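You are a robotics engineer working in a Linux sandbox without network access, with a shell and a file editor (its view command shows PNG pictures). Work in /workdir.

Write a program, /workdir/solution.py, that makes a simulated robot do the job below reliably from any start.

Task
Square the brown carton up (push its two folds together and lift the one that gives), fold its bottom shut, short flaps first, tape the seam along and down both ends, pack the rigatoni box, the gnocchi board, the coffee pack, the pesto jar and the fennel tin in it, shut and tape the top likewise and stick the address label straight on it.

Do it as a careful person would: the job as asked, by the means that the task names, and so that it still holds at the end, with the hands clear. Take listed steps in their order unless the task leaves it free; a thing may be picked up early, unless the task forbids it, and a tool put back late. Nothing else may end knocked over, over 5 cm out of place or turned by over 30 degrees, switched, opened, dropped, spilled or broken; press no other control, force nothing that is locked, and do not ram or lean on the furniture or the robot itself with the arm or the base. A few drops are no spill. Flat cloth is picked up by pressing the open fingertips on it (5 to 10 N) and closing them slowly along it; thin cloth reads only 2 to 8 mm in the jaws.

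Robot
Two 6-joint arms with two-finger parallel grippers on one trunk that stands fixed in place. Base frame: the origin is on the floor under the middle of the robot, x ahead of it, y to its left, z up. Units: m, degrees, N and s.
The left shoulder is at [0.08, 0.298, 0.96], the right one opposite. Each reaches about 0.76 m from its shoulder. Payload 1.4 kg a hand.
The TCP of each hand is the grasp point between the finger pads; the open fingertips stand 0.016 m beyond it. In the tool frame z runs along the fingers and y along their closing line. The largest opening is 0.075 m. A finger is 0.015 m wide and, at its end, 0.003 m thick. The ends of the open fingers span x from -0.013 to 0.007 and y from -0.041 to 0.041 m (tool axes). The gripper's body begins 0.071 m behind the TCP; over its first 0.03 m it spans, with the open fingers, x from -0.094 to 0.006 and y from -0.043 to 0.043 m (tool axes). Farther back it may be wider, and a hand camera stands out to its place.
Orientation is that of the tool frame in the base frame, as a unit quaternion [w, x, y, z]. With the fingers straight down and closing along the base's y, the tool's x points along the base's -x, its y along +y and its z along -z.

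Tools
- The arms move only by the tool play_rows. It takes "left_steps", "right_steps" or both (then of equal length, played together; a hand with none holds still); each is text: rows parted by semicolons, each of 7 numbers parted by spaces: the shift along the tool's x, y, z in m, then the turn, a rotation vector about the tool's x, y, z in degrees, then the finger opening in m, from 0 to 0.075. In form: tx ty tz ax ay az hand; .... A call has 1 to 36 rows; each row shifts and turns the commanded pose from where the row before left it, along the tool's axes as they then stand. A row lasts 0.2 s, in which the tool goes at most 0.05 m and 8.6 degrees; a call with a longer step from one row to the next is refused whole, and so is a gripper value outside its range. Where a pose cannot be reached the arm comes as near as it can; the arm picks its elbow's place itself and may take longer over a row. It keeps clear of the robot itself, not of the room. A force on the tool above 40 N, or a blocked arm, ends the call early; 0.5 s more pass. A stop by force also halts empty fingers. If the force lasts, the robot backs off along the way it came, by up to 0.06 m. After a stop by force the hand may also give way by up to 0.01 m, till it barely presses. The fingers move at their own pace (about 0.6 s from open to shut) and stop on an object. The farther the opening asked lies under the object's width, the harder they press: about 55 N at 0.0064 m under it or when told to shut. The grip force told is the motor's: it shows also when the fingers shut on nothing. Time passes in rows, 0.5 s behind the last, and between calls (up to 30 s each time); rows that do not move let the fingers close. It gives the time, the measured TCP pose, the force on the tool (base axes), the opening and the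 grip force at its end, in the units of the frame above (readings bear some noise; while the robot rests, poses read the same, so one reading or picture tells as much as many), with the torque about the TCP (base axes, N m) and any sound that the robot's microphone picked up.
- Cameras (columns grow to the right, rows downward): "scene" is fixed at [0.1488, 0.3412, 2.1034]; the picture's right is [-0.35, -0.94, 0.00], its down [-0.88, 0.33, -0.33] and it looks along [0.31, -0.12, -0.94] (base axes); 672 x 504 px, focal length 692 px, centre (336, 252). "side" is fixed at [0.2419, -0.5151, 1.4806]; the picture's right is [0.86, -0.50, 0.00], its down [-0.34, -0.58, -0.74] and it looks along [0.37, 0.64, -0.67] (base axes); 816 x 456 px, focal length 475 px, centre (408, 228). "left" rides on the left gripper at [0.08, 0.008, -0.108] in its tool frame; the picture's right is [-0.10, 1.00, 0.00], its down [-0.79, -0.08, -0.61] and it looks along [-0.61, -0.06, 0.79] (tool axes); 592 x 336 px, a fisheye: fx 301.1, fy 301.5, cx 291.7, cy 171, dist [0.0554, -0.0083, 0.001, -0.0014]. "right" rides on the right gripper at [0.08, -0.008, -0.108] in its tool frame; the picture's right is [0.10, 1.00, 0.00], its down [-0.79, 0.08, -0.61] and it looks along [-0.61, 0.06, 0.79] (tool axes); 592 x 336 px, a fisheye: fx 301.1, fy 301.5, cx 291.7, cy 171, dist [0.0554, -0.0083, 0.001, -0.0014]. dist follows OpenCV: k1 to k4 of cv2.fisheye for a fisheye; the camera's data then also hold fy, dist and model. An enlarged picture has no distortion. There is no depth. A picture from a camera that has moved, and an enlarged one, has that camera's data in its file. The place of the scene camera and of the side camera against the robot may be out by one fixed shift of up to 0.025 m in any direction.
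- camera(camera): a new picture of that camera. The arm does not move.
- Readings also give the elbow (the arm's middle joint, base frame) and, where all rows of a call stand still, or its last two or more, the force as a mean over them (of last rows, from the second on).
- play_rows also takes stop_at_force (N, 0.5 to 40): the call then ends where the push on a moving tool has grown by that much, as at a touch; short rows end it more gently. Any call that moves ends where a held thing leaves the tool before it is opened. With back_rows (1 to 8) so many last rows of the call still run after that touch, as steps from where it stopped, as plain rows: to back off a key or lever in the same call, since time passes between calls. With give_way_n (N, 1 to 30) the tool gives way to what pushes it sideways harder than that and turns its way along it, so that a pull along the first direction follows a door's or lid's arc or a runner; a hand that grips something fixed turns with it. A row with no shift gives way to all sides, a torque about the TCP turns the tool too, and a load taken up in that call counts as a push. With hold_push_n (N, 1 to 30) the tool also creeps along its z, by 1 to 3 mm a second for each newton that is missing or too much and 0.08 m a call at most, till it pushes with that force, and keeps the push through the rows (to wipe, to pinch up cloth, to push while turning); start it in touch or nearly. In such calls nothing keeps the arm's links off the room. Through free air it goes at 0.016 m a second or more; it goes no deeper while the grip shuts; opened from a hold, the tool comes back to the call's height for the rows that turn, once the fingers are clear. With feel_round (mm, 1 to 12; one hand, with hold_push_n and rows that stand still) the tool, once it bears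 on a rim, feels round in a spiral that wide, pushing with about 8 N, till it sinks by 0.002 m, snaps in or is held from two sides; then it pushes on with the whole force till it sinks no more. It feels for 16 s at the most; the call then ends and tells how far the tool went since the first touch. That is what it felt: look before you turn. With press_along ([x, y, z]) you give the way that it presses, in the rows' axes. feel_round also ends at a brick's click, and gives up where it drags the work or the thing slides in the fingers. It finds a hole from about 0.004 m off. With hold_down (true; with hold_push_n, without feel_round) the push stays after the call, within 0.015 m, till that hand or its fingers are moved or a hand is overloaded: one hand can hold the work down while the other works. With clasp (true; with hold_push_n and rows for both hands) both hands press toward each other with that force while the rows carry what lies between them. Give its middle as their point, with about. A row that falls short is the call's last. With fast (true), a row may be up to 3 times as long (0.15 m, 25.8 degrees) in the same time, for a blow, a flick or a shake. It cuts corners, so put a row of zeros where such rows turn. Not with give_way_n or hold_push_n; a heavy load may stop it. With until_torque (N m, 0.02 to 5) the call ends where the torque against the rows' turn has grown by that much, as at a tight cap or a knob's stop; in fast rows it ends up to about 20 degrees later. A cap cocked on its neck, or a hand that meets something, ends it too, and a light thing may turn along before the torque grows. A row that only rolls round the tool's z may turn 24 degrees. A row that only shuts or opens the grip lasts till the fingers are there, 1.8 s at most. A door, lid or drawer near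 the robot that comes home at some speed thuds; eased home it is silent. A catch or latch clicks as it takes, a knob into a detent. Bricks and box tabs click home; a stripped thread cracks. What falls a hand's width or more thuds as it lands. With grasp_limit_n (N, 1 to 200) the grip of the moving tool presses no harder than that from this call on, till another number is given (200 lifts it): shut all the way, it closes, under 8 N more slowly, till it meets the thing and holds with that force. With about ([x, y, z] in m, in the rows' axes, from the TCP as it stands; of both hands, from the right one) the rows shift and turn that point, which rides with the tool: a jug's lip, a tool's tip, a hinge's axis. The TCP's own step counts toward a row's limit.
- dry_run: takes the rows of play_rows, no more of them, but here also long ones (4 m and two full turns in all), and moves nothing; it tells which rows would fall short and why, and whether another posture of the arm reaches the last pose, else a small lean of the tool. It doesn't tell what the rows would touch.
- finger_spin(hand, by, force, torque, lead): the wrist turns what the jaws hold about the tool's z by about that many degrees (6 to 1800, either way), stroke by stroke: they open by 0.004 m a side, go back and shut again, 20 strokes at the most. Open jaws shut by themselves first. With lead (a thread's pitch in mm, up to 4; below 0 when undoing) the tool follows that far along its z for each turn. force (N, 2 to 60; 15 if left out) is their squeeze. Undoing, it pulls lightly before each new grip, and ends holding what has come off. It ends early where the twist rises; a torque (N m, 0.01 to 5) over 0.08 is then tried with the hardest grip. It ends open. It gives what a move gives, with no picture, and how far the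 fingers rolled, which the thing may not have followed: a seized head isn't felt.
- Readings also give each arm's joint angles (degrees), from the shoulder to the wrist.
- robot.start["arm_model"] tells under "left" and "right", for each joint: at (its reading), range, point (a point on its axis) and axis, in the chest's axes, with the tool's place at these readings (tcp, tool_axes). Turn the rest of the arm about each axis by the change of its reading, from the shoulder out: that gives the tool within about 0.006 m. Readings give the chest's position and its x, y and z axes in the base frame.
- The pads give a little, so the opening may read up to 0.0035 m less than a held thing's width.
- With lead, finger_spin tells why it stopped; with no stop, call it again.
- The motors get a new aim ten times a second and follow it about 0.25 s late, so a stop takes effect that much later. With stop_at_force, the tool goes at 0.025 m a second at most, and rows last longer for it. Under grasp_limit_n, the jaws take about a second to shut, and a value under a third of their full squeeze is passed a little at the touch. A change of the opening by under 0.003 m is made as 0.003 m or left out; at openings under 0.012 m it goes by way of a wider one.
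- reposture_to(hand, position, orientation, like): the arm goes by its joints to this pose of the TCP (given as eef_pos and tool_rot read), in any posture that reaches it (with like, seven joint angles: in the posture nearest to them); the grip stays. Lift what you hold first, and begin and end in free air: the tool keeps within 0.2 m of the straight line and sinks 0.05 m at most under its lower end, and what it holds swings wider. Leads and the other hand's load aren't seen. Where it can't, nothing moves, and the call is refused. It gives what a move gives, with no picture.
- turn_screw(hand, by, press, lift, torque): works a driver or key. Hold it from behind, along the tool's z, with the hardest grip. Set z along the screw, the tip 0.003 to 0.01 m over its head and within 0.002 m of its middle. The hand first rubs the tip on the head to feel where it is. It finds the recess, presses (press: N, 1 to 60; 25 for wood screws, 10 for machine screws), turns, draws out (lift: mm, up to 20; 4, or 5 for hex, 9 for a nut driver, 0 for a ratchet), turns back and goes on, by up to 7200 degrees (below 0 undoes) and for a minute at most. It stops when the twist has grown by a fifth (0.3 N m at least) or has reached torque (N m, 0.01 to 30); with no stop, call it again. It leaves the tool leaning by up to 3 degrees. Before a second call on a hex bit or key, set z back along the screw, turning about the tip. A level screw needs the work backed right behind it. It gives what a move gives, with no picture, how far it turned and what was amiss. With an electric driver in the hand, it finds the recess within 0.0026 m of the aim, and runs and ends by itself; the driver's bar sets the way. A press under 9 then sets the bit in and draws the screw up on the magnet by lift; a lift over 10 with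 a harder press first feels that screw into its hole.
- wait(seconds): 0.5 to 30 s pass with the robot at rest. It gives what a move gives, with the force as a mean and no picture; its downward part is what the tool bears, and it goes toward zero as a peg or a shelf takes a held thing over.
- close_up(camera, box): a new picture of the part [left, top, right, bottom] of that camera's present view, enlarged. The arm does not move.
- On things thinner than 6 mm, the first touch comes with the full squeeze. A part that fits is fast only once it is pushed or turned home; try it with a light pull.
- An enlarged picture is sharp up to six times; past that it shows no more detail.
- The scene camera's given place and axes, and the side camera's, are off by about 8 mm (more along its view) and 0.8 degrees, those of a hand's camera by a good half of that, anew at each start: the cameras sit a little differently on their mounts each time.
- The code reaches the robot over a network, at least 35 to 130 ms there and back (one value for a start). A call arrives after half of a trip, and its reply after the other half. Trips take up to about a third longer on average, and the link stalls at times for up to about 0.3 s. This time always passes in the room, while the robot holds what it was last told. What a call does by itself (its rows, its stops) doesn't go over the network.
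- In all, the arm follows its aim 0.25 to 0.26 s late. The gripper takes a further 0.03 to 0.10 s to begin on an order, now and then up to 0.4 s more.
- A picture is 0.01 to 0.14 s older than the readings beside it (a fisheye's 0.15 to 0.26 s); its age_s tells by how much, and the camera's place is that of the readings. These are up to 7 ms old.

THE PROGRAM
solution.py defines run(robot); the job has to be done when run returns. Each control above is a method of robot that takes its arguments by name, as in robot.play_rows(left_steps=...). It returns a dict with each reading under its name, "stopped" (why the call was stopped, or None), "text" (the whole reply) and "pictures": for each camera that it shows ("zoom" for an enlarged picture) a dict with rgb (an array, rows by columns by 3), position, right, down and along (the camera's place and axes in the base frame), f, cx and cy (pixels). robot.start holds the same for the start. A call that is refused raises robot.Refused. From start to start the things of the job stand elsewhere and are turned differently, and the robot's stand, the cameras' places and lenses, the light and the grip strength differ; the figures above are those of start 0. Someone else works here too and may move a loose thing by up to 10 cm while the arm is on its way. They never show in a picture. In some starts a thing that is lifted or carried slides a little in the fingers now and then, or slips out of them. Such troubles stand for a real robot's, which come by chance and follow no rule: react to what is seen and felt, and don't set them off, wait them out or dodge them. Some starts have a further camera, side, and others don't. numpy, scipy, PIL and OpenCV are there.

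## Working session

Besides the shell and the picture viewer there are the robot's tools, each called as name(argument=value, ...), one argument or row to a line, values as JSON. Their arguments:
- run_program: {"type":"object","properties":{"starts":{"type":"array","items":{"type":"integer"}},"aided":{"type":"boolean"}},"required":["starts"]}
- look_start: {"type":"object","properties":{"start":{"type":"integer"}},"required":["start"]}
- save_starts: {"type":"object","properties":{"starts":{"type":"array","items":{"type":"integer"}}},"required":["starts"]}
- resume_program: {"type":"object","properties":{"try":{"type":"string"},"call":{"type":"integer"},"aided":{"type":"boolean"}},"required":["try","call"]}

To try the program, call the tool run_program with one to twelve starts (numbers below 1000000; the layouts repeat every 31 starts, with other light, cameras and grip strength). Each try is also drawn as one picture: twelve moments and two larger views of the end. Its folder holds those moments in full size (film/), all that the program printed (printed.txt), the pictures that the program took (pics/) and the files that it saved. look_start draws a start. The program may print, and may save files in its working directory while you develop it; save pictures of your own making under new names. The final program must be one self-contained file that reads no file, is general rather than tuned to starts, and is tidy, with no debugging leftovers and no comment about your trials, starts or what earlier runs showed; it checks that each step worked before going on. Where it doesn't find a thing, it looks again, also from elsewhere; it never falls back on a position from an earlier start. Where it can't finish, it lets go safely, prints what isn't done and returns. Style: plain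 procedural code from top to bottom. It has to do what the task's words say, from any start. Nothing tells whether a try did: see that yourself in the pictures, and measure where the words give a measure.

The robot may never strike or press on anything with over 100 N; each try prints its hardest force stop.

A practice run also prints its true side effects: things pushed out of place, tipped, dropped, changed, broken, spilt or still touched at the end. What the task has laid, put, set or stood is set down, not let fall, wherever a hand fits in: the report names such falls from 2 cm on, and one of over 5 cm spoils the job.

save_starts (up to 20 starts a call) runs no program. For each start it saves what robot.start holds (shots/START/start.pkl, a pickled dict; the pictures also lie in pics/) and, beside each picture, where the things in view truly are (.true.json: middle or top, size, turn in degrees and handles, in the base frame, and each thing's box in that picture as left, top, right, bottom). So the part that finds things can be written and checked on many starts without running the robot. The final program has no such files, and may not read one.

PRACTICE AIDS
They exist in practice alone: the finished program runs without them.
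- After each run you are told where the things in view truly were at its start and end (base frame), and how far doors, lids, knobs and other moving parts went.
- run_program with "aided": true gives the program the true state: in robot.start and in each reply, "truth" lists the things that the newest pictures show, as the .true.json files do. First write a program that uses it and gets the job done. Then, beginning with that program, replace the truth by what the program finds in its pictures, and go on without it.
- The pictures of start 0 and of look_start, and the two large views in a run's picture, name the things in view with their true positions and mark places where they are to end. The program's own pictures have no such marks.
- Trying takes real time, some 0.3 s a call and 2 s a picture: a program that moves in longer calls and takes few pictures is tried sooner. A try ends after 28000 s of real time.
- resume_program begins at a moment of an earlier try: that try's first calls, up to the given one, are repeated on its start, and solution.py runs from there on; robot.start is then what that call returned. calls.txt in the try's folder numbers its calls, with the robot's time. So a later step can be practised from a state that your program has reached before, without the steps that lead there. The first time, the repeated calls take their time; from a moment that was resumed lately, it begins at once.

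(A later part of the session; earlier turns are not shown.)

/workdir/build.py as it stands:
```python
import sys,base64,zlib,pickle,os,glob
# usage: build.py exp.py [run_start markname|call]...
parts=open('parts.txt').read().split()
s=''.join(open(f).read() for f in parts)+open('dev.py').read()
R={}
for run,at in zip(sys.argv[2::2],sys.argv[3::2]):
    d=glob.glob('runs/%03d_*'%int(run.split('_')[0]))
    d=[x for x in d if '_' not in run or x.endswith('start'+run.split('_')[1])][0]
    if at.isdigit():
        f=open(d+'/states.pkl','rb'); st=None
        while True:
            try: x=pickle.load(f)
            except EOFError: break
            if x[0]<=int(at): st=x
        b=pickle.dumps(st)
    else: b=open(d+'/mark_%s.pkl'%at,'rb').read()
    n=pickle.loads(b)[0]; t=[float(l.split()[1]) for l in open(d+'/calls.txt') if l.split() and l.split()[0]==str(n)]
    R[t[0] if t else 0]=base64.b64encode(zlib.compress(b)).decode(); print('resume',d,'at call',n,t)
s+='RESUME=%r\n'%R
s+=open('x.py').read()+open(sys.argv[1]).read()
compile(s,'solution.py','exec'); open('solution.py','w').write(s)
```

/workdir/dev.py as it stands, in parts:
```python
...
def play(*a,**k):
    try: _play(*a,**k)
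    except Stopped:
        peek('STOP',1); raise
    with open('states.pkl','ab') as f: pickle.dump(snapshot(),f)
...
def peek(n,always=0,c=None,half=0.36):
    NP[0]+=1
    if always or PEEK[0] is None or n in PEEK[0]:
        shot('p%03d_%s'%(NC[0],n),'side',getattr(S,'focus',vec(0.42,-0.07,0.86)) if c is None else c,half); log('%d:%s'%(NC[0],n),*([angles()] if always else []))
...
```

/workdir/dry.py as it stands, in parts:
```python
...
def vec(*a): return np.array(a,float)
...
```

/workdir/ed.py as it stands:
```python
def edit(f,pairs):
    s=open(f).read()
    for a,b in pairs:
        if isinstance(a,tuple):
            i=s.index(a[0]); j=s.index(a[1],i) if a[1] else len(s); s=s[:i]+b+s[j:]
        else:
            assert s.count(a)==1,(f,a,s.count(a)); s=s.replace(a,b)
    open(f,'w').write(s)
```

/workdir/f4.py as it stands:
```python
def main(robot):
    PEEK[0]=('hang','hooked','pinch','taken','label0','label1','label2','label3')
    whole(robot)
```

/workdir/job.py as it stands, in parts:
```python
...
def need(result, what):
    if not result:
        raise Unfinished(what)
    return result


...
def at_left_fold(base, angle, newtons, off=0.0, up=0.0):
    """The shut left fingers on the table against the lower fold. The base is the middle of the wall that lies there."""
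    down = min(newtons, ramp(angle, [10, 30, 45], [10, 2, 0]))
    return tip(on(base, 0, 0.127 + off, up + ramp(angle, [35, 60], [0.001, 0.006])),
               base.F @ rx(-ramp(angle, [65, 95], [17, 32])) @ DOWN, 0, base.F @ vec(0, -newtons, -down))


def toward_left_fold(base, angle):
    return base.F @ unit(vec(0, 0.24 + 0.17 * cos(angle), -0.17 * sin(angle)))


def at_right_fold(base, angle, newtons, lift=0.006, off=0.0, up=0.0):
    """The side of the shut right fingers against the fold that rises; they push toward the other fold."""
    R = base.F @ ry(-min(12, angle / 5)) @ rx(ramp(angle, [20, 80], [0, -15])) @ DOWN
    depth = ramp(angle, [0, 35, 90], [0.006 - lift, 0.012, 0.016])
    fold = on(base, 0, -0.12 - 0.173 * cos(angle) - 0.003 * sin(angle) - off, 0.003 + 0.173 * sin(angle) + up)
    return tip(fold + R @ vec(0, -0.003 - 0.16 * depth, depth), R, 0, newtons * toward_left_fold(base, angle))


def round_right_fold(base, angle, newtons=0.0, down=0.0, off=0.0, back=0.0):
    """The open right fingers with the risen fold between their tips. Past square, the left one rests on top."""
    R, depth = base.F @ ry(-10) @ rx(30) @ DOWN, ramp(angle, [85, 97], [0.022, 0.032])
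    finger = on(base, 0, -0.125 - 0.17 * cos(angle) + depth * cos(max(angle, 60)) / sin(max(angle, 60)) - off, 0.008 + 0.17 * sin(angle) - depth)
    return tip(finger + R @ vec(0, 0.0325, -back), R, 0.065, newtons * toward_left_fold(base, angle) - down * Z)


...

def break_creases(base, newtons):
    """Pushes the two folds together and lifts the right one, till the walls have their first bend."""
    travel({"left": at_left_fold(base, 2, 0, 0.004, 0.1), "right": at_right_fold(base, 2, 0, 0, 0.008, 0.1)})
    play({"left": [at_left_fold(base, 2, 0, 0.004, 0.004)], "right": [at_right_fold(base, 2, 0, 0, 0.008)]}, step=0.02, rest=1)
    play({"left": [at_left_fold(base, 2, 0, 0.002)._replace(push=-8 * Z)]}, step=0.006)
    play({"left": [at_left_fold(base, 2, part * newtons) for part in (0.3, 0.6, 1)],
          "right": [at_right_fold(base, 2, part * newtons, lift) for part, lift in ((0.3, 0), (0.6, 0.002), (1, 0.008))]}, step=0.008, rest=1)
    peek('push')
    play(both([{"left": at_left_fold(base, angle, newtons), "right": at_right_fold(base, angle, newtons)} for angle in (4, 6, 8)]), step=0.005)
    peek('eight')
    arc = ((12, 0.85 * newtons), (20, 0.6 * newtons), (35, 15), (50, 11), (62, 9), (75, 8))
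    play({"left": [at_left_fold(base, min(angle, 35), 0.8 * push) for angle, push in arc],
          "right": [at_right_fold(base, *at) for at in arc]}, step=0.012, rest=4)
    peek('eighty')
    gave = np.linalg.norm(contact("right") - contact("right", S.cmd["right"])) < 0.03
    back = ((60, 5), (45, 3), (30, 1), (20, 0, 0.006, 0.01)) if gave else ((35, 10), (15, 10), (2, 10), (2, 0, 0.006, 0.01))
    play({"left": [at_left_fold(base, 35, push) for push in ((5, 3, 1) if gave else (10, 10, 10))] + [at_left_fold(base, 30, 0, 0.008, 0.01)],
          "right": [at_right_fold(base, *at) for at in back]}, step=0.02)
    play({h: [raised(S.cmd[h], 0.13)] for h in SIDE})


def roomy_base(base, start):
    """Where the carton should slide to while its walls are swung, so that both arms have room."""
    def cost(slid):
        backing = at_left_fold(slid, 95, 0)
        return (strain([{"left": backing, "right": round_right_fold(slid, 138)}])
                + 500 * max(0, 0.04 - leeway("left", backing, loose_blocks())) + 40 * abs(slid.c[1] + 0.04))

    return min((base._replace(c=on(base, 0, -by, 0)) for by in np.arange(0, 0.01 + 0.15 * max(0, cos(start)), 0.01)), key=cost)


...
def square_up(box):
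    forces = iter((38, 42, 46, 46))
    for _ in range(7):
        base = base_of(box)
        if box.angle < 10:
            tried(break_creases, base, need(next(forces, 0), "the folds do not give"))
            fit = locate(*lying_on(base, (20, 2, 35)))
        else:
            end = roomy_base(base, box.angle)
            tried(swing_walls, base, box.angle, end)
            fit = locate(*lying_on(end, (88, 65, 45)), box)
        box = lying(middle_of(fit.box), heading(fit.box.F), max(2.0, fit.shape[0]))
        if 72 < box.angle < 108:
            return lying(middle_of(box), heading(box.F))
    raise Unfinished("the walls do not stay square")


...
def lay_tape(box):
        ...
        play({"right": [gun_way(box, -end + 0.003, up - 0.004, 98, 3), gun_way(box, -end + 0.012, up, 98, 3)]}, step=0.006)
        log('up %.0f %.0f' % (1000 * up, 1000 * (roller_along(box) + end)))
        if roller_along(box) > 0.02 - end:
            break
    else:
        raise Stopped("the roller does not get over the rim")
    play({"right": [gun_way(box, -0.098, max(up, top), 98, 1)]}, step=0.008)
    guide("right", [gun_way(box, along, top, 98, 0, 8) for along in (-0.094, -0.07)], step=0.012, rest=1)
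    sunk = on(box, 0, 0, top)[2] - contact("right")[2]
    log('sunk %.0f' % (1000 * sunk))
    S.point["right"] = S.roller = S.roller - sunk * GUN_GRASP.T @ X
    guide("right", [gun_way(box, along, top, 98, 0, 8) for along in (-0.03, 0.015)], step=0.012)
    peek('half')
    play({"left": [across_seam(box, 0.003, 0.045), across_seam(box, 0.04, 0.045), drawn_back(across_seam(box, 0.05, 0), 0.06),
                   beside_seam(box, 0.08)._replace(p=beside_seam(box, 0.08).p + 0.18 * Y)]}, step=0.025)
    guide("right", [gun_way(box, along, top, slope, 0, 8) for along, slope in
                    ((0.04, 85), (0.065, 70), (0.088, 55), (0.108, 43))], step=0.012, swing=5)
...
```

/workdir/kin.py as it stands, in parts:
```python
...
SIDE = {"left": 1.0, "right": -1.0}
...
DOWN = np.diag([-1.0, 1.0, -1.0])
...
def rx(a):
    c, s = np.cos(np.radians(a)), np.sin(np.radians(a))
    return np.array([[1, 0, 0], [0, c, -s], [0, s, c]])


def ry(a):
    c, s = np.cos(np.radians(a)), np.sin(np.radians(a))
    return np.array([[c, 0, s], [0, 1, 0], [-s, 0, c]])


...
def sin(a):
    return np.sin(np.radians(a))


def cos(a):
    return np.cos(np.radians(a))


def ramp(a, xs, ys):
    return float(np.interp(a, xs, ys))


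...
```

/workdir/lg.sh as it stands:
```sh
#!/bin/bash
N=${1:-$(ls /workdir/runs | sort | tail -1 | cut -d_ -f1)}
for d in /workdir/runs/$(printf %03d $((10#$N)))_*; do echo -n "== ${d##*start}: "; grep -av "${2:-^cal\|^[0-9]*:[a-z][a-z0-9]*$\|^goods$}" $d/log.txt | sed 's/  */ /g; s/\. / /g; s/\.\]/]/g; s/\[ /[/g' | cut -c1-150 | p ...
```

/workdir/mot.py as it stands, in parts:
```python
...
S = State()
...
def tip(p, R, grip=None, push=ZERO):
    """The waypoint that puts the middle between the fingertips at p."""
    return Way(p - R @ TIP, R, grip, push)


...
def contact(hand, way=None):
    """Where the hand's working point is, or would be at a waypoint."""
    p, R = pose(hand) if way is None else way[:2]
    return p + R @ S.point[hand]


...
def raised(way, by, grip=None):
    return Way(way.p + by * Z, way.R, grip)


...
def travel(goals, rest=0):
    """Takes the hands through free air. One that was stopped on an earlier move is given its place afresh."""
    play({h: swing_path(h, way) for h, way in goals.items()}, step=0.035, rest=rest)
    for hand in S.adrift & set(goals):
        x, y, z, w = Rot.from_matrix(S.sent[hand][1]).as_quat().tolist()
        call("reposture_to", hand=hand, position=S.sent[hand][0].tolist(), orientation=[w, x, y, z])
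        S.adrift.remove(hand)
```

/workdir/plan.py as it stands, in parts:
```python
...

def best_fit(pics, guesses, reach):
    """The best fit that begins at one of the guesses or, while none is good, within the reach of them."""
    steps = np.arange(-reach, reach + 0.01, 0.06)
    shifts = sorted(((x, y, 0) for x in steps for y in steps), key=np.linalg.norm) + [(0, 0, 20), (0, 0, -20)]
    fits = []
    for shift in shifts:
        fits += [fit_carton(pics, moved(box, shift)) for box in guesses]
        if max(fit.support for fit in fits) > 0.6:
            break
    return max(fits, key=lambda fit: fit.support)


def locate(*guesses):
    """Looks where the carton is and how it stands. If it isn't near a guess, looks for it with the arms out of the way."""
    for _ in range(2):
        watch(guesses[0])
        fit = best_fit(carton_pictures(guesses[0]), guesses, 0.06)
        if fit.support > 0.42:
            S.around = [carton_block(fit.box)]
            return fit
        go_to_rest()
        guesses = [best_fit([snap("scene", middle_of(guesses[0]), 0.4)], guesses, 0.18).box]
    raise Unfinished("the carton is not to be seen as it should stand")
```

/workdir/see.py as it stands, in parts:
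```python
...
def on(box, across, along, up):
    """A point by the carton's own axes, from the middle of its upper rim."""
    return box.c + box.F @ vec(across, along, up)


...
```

run_program(
  starts=[0,5,14],
  aided=true,
)

```text
start 0: the program ran to its end; ended at 184 s after 134 calls; force stops 0; side effects: none; picture: runs/059_start0/film.png
truly, at the start (base frame, m): brown carton middle [0.51, 0.055, 0.742], turned -90.0 degrees; rigatoni box middle [0.392, 0.335, 0.761], turned -127.0 degrees; brown carton inside top [0.46, 0.055, 0.828], turned -90.0 degrees; gnocchi board middle [0.677, 0.38, 0.748], turned -179.0 degrees; coffee pack middle [0.508, 0.471, 0.76], turned 57.0 degrees; pesto jar middle [0.547, 0.235, 0.766], turned -143.0 degrees; fennel tin middle [0.698, 0.462, 0.76], turned 166.0 degrees; address label middle [0.735, -0.2, 0.815], turned -90.0 degrees; brown carton front bottom flap middle [0.411, 0.055, 0.742], turned to 0.0 degrees (shut 90.0, open 0.0); brown carton back bottom flap middle [0.411, -0.115, 0.752], turned to 0.0 degrees (shut 90.0, open 0.0); brown carton left bottom flap middle [0.415, 0.09, 0.749], turned to 0.0 degrees (shut 90.0, open 0.0); brown carton right bottom flap middle [0.415, -0.15, 0.745], turned to -0.0 degrees (shut 90.0, open 0.0); brown carton back wall middle [0.51, -0.115, 0.752], turned to 178.0 degrees (shut 90.0, open 0.0); brown carton left wall middle [0.51, 0.09, 0.749], turned to 2.0 degrees (shut 90.0, open 0.0); brown carton right wall middle [0.51, -0.15, 0.745], turned to 2.0 degrees (shut 90.0, open 0.0); brown carton front top flap middle [0.609, 0.055, 0.742], turned to 0.0 degrees (shut 90.0, open 0.0)
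truly, at the end (base frame, m): brown carton middle [0.514, 0.065, 0.742], turned -88.0 degrees; rigatoni box middle [0.392, 0.335, 0.761], turned -127.0 degrees; brown carton inside top [0.465, 0.064, 0.828], turned -88.0 degrees; gnocchi board middle [0.677, 0.38, 0.748], turned -179.0 degrees; coffee pack middle [0.508, 0.471, 0.76], turned 57.0 degrees; pesto jar middle [0.542, 0.248, 0.766], turned -145.0 degrees; fennel tin middle [0.698, 0.462, 0.76], turned 166.0 degrees; address label middle [0.735, -0.2, 0.815], turned -90.0 degrees; brown carton left wall middle [0.513, 0.1, 0.749], turned to 2.0 degrees (shut 90.0, open 0.0); brown carton right wall middle [0.521, -0.14, 0.745], turned to 2.0 degrees (shut 90.0, open 0.0); red tape gun middle [0.539, -0.38, 0.769], turned 5.0 degrees; brown carton left bottom flap middle [0.418, 0.097, 0.749], turned to 0.0 degrees (shut 90.0, open 0.0); brown carton left top flap middle [0.608, 0.103, 0.749], turned to 0.0 degrees (shut 90.0, open 0.0); brown carton right bottom flap middle [0.426, -0.143, 0.745], turned to -0.0 degrees (shut 90.0, open 0.0); brown carton back wall middle [0.52, -0.105, 0.752], turned to 178.0 degrees (shut 90.0, open 0.0); brown carton right top flap middle [0.616, -0.137, 0.745], turned to -0.0 degrees (shut 90.0, open 0.0)
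truly, parts that move: brown carton front bottom flap turns from 90 (shut) to 0 (open) degrees: 0 at the start, 0 to 0 on the way, 0 at the end; brown carton back bottom flap turns from 90 (shut) to 0 (open) degrees: 0 at the start, 0 to 0 on the way, 0 at the end; brown carton left bottom flap turns from 90 (shut) to 0 (open) degrees: 0 at the start, 0 to 0 on the way, 0 at the end; brown carton right bottom flap turns from 90 (shut) to 0 (open) degrees: -0 at the start, -0 to -0 on the way, -0 at the end; brown carton back wall turns from 90 (shut) to 0 (open) degrees: 178 at the start, 168.7 to 178 on the way, 178 at the end; brown carton left wall turns from 90 (shut) to 0 (open) degrees: 2 at the start, 2 to 11.3 on the way, 2 at the end; brown carton right wall turns from 90 (shut) to 0 (open) degrees: 2 at the start, 2 to 11.3 on the way, 2 at the end; brown carton front top flap turns from 90 (shut) to 0 (open) degrees: 0 at the start, 0 to 0 on the way, 0 at the end

start 5: the program ran to its end; ended at 195 s after 154 calls; force stops 0; side effects: none; picture: runs/059_start5/film.png
truly, at the start (base frame, m): brown carton middle [0.411, -0.04, 0.742], turned -81.0 degrees; rigatoni box middle [0.316, 0.289, 0.761], turned 110.0 degrees; brown carton inside top [0.362, -0.048, 0.828], turned -81.0 degrees; gnocchi board middle [0.551, 0.234, 0.748], turned 78.0 degrees; coffee pack middle [0.479, 0.403, 0.76], turned 135.0 degrees; pesto jar middle [0.35, 0.148, 0.766], turned -111.0 degrees; fennel tin middle [0.453, 0.223, 0.76], turned -18.0 degrees; address label middle [0.717, -0.269, 0.815], turned -60.0 degrees; brown carton front bottom flap middle [0.313, -0.055, 0.742], turned to 0.0 degrees (shut 90.0, open 0.0); brown carton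 left bottom flap middle [0.312, -0.02, 0.749], turned to 0.0 degrees (shut 90.0, open 0.0); brown carton back bottom flap middle [0.339, -0.223, 0.752], turned to 0.0 degrees (shut 90.0, open 0.0); brown carton left wall middle [0.405, -0.005, 0.749], turned to 2.0 degrees (shut 90.0, open 0.0); brown carton back wall middle [0.437, -0.208, 0.752], turned to 178.0 degrees (shut 90.0, open 0.0); brown carton front top flap middle [0.508, -0.025, 0.742], turned to 0.0 degrees (shut 90.0, open 0.0); brown carton left top flap middle [0.499, 0.009, 0.749], turned to 0.0 degrees (shut 90.0, open 0.0); brown carton back top flap middle [0.534, -0.193, 0.752], turned to 0.0 degrees (shut 90.0, open 0.0)
truly, at the end (base frame, m): brown carton middle [0.379, 0.03, 0.742], turned -80.0 degrees; rigatoni box middle [0.316, 0.289, 0.761], turned 110.0 degrees; brown carton inside top [0.33, 0.021, 0.828], turned -80.0 degrees; gnocchi board middle [0.551, 0.234, 0.748], turned 78.0 degrees; coffee pack middle [0.479, 0.403, 0.76], turned 135.0 degrees; pesto jar middle [0.336, 0.189, 0.766], turned -113.0 degrees; fennel tin middle [0.453, 0.223, 0.76], turned -18.0 degrees; address label middle [0.717, -0.269, 0.815], turned -60.0 degrees; brown carton left wall middle [0.373, 0.064, 0.749], turned to 2.0 degrees (shut 90.0, open 0.0); brown carton left bottom flap middle [0.279, 0.047, 0.749], turned to 0.1 degrees (shut 90.0, open 0.0); brown carton right wall middle [0.416, -0.172, 0.745], turned to 2.0 degrees (shut 90.0, open 0.0); brown carton left top flap middle [0.466, 0.081, 0.749], turned to 0.1 degrees (shut 90.0, open 0.0); brown carton front bottom flap middle [0.282, 0.012, 0.742], turned to 0.0 degrees (shut 90.0, open 0.0); brown carton right bottom flap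 middle [0.322, -0.189, 0.745], turned to -0.0 degrees (shut 90.0, open 0.0); red tape gun middle [0.389, -0.466, 0.769], turned 10.0 degrees; brown carton back wall middle [0.409, -0.137, 0.752], turned to 178.0 degrees (shut 90.0, open 0.0)
truly, parts that move: brown carton front bottom flap turns from 90 (shut) to 0 (open) degrees: 0 at the start, 0 to 0.1 on the way, 0 at the end; brown carton left bottom flap turns from 90 (shut) to 0 (open) degrees: 0 at the start, 0 to 0.1 on the way, 0.1 at the end; brown carton back bottom flap turns from 90 (shut) to 0 (open) degrees: 0 at the start, 0 to 0.1 on the way, 0.1 at the end; brown carton left wall turns from 90 (shut) to 0 (open) degrees: 2 at the start, 2 to 8.6 on the way, 2 at the end; brown carton back wall turns from 90 (shut) to 0 (open) degrees: 178 at the start, 171.4 to 178 on the way, 178 at the end; brown carton front top flap turns from 90 (shut) to 0 (open) degrees: 0 at the start, 0 to 0.3 on the way, 0.2 at the end; brown carton left top flap turns from 90 (shut) to 0 (open) degrees: 0 at the start, 0 to 0.1 on the way, 0.1 at the end; brown carton back top flap turns from 90 (shut) to 0 (open) degrees: 0 at the start, 0 to 0.1 on the way, 0.1 at the end

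start 14: the program ran to its end; ended at 183 s after 138 calls; force stops 0; side effects: none; picture: runs/059_start14/film.png
truly, at the start (base frame, m): brown carton middle [0.474, 0.041, 0.742], turned -84.0 degrees; rigatoni box middle [0.462, 0.321, 0.761], turned -91.0 degrees; brown carton inside top [0.425, 0.036, 0.828], turned -84.0 degrees; gnocchi board middle [0.69, 0.194, 0.748], turned -21.0 degrees; coffee pack middle [0.657, 0.316, 0.76], turned -80.0 degrees; pesto jar middle [0.467, 0.461, 0.766], turned -75.0 degrees; fennel tin middle [0.559, 0.473, 0.76], turned 50.0 degrees; address label middle [0.818, -0.253, 0.815], turned -104.0 degrees; brown carton front bottom flap middle [0.376, 0.032, 0.742], turned to 0.0 degrees (shut 90.0, open 0.0); brown carton left bottom flap middle [0.376, 0.067, 0.749], turned to 0.0 degrees (shut 90.0, open 0.0); brown carton back bottom flap middle [0.392, -0.138, 0.752], turned to 0.0 degrees (shut 90.0, open 0.0); brown carton right bottom flap middle [0.4, -0.172, 0.745], turned to -0.0 degrees (shut 90.0, open 0.0); brown carton left wall middle [0.471, 0.076, 0.749], turned to 2.0 degrees (shut 90.0, open 0.0); brown carton back wall middle [0.491, -0.128, 0.752], turned to 178.0 degrees (shut 90.0, open 0.0); brown carton right wall middle [0.494, -0.163, 0.745], turned to 2.0 degrees (shut 90.0, open 0.0); brown carton left top flap middle [0.565, 0.085, 0.749], turned to 0.0 degrees (shut 90.0, open 0.0)
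truly, at the end (base frame, m): brown carton middle [0.472, 0.003, 0.742], turned -81.0 degrees; rigatoni box middle [0.462, 0.321, 0.761], turned -91.0 degrees; brown carton inside top [0.423, -0.005, 0.828], turned -81.0 degrees; gnocchi board middle [0.69, 0.194, 0.748], turned -21.0 degrees; coffee pack middle [0.657, 0.316, 0.76], turned -80.0 degrees; pesto jar middle [0.467, 0.461, 0.766], turned -75.0 degrees; fennel tin middle [0.559, 0.473, 0.76], turned 50.0 degrees; address label middle [0.818, -0.253, 0.815], turned -104.0 degrees; brown carton left wall middle [0.467, 0.038, 0.749], turned to 2.0 degrees (shut 90.0, open 0.0); brown carton right wall middle [0.505, -0.199, 0.745], turned to 2.0 degrees (shut 90.0, open 0.0); red tape gun middle [0.589, -0.417, 0.769], turned 9.0 degrees; brown carton left bottom flap middle [0.373, 0.023, 0.749], turned to 0.0 degrees (shut 90.0, open 0.0); brown carton left top flap middle [0.56, 0.053, 0.749], turned to 0.1 degrees (shut 90.0, open 0.0); brown carton right bottom flap middle [0.411, -0.214, 0.745], turned to -0.0 degrees (shut 90.0, open 0.0); brown carton back wall middle [0.499, -0.164, 0.752], turned to 178.0 degrees (shut 90.0, open 0.0); brown carton right top flap middle [0.598, -0.184, 0.745], turned to -0.0 degrees (shut 90.0, open 0.0)
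truly, parts that move: brown carton front bottom flap turns from 90 (shut) to 0 (open) degrees: 0 at the start, 0 to 0 on the way, 0 at the end; brown carton left bottom flap turns from 90 (shut) to 0 (open) degrees: 0 at the start, 0 to 0 on the way, 0 at the end; brown carton back bottom flap turns from 90 (shut) to 0 (open) degrees: 0 at the start, 0 to 0.1 on the way, 0.1 at the end; brown carton right bottom flap turns from 90 (shut) to 0 (open) degrees: -0 at the start, -0.1 to -0 on the way, -0 at the end; brown carton left wall turns from 90 (shut) to 0 (open) degrees: 2 at the start, 2 to 10.5 on the way, 2 at the end; brown carton back wall turns from 90 (shut) to 0 (open) degrees: 178 at the start, 169.5 to 178 on the way, 178 at the end; brown carton right wall turns from 90 (shut) to 0 (open) degrees: 2 at the start, 2 to 10.5 on the way, 2 at the end; brown carton left top flap turns from 90 (shut) to 0 (open) degrees: 0 at the start, 0 to 0.1 on the way, 0.1 at the end
```

```bash
cd /workdir && ./lg.sh | cut -c1-700
```

```text
== 0: gun 1.37 1.52; <s0 50 67s>; (17, 25, 0.015) 15:2.0 19:9.2 z21; (17, 25, 0.0125) 15:2.0 19:9.5 z22; (17, 25, 0.018) 15:2.0 19:9.4 z21; (17, 25, 0.022) 15:2.0 19:9.2 z21; (17, 19, 0.0125) 15:2.0 19:2.0 24:9.6 z22; (17, 19, 0.018) 15:2.0 19:9.6 z22; (21, 25, 0.015) 15:2.2 19:11.3 z27; (13, 25, 0.015) 15:2.0 19:10.5 z25; (17, 25, 0.015) 15:2.0 19:9.7 z22; END 134 184.1
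== 14: gun 1.42 1.32; <s0 50 64s>; (17, 25, 0.015) 15:3.2 19:10.5 z25; (17, 25, 0.0125) 15:2.0 19:10.2 z24; (17, 25, 0.018) 15:2.7 19:10.3 z24; (17, 25, 0.022) 15:2.0 19:2.0 24:2.0 30:2.0 z0; (17, 19, 0.0125) 15:2.0 19:2.0 24:2.0 30:9.7 z22; (17, 19, 0.018) 15:2.3 19:9.0 z20; (21, 25, 0.015) 15:2.4 19:9.3 z21; (13, 25, 0.015) 15:2.6 19:10.0 z23; (17, 25, 0.015) 15:5.1 z17; END 138 183.3
== 5: gun 1.69 1.23; <s0 50 67s>; (17, 25, 0.015) 15:2.0 19:8.6 z19; (17, 25, 0.0125) 15:2.0 19:7.9 z17; (17, 25, 0.018) 15:2.0 19:2.0 24:8.5 z19; (17, 25, 0.022) 15:2.0 19:2.0 24:2.1 30:7.7 z15; (17, 19, 0.0125) 15:2.0 19:2.0 24:2.0 30:2.1 z14; (17, 19, 0.018) 15:2.0 19:8.2 z18; (21, 25, 0.015) 15:2.0 19:2.0 24:2.0 30:2.0 z0; (13, 25, 0.015) 15:2.0 19:2.0 24:2.0 30:2.0 z0; (17, 25, 0.015) 15:2.0 19:2.0 24:2.0 30:2.0 z0; END 154 194.8
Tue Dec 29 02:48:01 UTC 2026
```

```bash
cd /workdir && export OMP_NUM_THREADS=1 OPENBLAS_NUM_THREADS=1 && python3 - <<'E'
from ed import edit
edit('job.py',[(("def at_right_fold(","def round_right_fold"),'''def at_right_fold(base, gap, angle, newtons, lift=0.005, off=0.0, down=0.0):
    """One right fingertip in the crease of the fold that rises. While that lies flat, the other one reaches the table."""
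    R = base.F @ ry(-min(12, angle / 5)) @ rx(25) @ DOWN
    fold = on(base, 0, -0.121 - 0.173 * cos(angle) - off, (gap + 0.006) * sin(25) + 0.173 * (sin(angle) - sin(2)) + lift)
    return tip(fold - (gap / 2 + 0.003) * R @ Y, R, gap, newtons * toward_left_fold(base, angle) - down * Z)


'''),
(("def break_creases(","def roomy_base"),'''def break_creases(base, gap):
    """Pushes the two folds together and lifts the right one, till the walls have their first bend."""
    def move(lefts, rights, **options):
        play({"left": [at_left_fold(base, *at) for at in lefts], "right": [at_right_fold(base, gap, *at) for at in rights]}, **options)

    travel({"left": at_left_fold(base, 2, 0, 0.004, 0.1), "right": at_right_fold(base, gap, 2, 0, 0.1, 0.008)})
    move([(2, 0, 0.004, 0.004)], [(2, 0, 0.004, 0.008)], step=0.02, rest=1)
    play({"left": [at_left_fold(base, 2, 0, 0.002)._replace(push=-8 * Z)], "right": [at_right_fold(base, gap, 2, 0, 0, 0.006, 8)]}, step=0.008)
    move([(2, push) for push in (8, 14, 14, 20, 28)], [(2, 8, 0, 0, 8), (2, 14, 0, 0, 6), (2, 14, 0), (2, 20, 0.008), (4, 28, 0.008)], step=0.008, rest=1)
    arc = ((8, 28), (12, 24), (20, 19), (35, 15), (50, 11), (62, 9), (75, 8))
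    move([(min(angle, 35), ramp(angle, [8, 20], [1, 0.8]) * push) for angle, push in arc], arc, step=0.012, rest=4)
    peek('eighty')
    if np.linalg.norm(contact("right") - contact("right", S.cmd["right"])) < 0.03:
        move([(35, 5), (35, 3), (35, 1), (30, 0, 0.008, 0.01)], [(60, 5), (45, 3), (30, 1), (20, 0, 0.005, 0.012)], step=0.02)
    else:
        move([(35, 10)] * 3 + [(30, 0, 0.008, 0.01)], [(35, 10), (15, 10), (2, 10), (2, 0, 0.005, 0.012)], step=0.02)
    play({h: [raised(S.cmd[h], 0.13)] for h in SIDE})


'''),
("forces = iter((38, 42, 46, 46))","gaps_to_try = iter((0.0145, 0.0125, 0.017, 0.0145))"),
("need(next(forces, 0),","need(next(gaps_to_try, 0),"),
("sunk = on(box, 0, 0, top)[2] - contact(\"right\")[2]","sunk = np.clip(on(box, 0, 0, top)[2] - contact(\"right\")[2], -0.014, 0.014)"),
])
edit('plan.py',[("def best_fit(pics, guesses, reach):","def best_fit(pics, guesses, reach, turns=(0,)):"),
("shifts = sorted(((x, y, 0) for x in steps for y in steps), key=np.linalg.norm) + [(0, 0, 20), (0, 0, -20)]",
 "shifts = [(x, y, a) for a in turns for x in steps for y in steps] + [(0, 0, 20), (0, 0, -20)]"),
("    for shift in shifts:\n        fits","    for shift in sorted(shifts, key=lambda shift: np.linalg.norm(shift * vec(1, 1, 0.004))):\n        fits"),
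("guesses, 0.18).box]","guesses, 0.18, (0, 30, -30)).box]")])
E
sed -i 's/^    PEEK.*/    PEEK[0]=("hang","hooked","pinch","taken","label0","label1","label2","label3","half","down")/' f4.py
python3 dry.py f4.py 0 5 7 30 2>&1 | cut -c1-260; python3 build.py f4.py
```

```text
Stopped: the roller does not get over the rim
Stopped: the roller does not get over the rim
0 51,-2/0 51,-6/0 42,-4/0 42,-12/50 44,-8/0 44,-8/0 43,-17/0 42,-6/0 45,-11/50 47,1/-48 | r:lay_tape 17/0 r:put_back 36/0  up 2 12 up 8 12 up 14 12 up 20 12 up 26 12 up 32 12 up 38 12 PRINT 91 Stopped: the roller does not get over the rim up 2 12 up 8 12 up 14
Stopped: the roller does not get over the rim
Stopped: the roller does not get over the rim
5 42,-12/9 43,-13/9 42,-4/0 42,-12/50 44,-8/0 44,-8/0 43,-17/0 42,-6/0 45,-12/50 48,-2/-48 | r:put_back 47/0 l:hand_ove 30/0 l:go_to_re 30/0  up 2 12 up 8 12 up 14 12 up 20 12 up 26 12 up 32 12 up 38 12 PRINT 92 Stopped: the roller does not get over the rim up
Stopped: the roller does not get over the rim
Stopped: the roller does not get over the rim
7 41,-20/-11 42,-13/-11 43,-5/0 42,-4/0 42,-12/50 44,-8/0 44,-8/0 43,-17/0 42,-6/0 45,-12/50 48,-2/-48 | r:put_back 40/0 cof 59 up 2 12 up 8 12 up 14 12 up 20 12 up 26 12 up 32 12 up 38 12 PRINT 99 Stopped: the roller does not get over the rim up 2 12 up 8 12 
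Stopped: the roller does not get over the rim
Stopped: the roller does not get over the rim
30 46,-5/-36 42,-11/-36 43,-5/0 42,-4/0 40,-11/50 44,-8/0 44,-8/0 43,-17/0 42,-6/0 45,-2/50 52,3/-48 | l:break_cr 27/0 l:move 23/0 l:swing_wa 33/0 r:put_back 47/0  up 2 12 up 8 12 up 14 12 up 20 12 up 26 12 up 32 12 up 38 12 PRINT 99 Stopped: the roller does n
```

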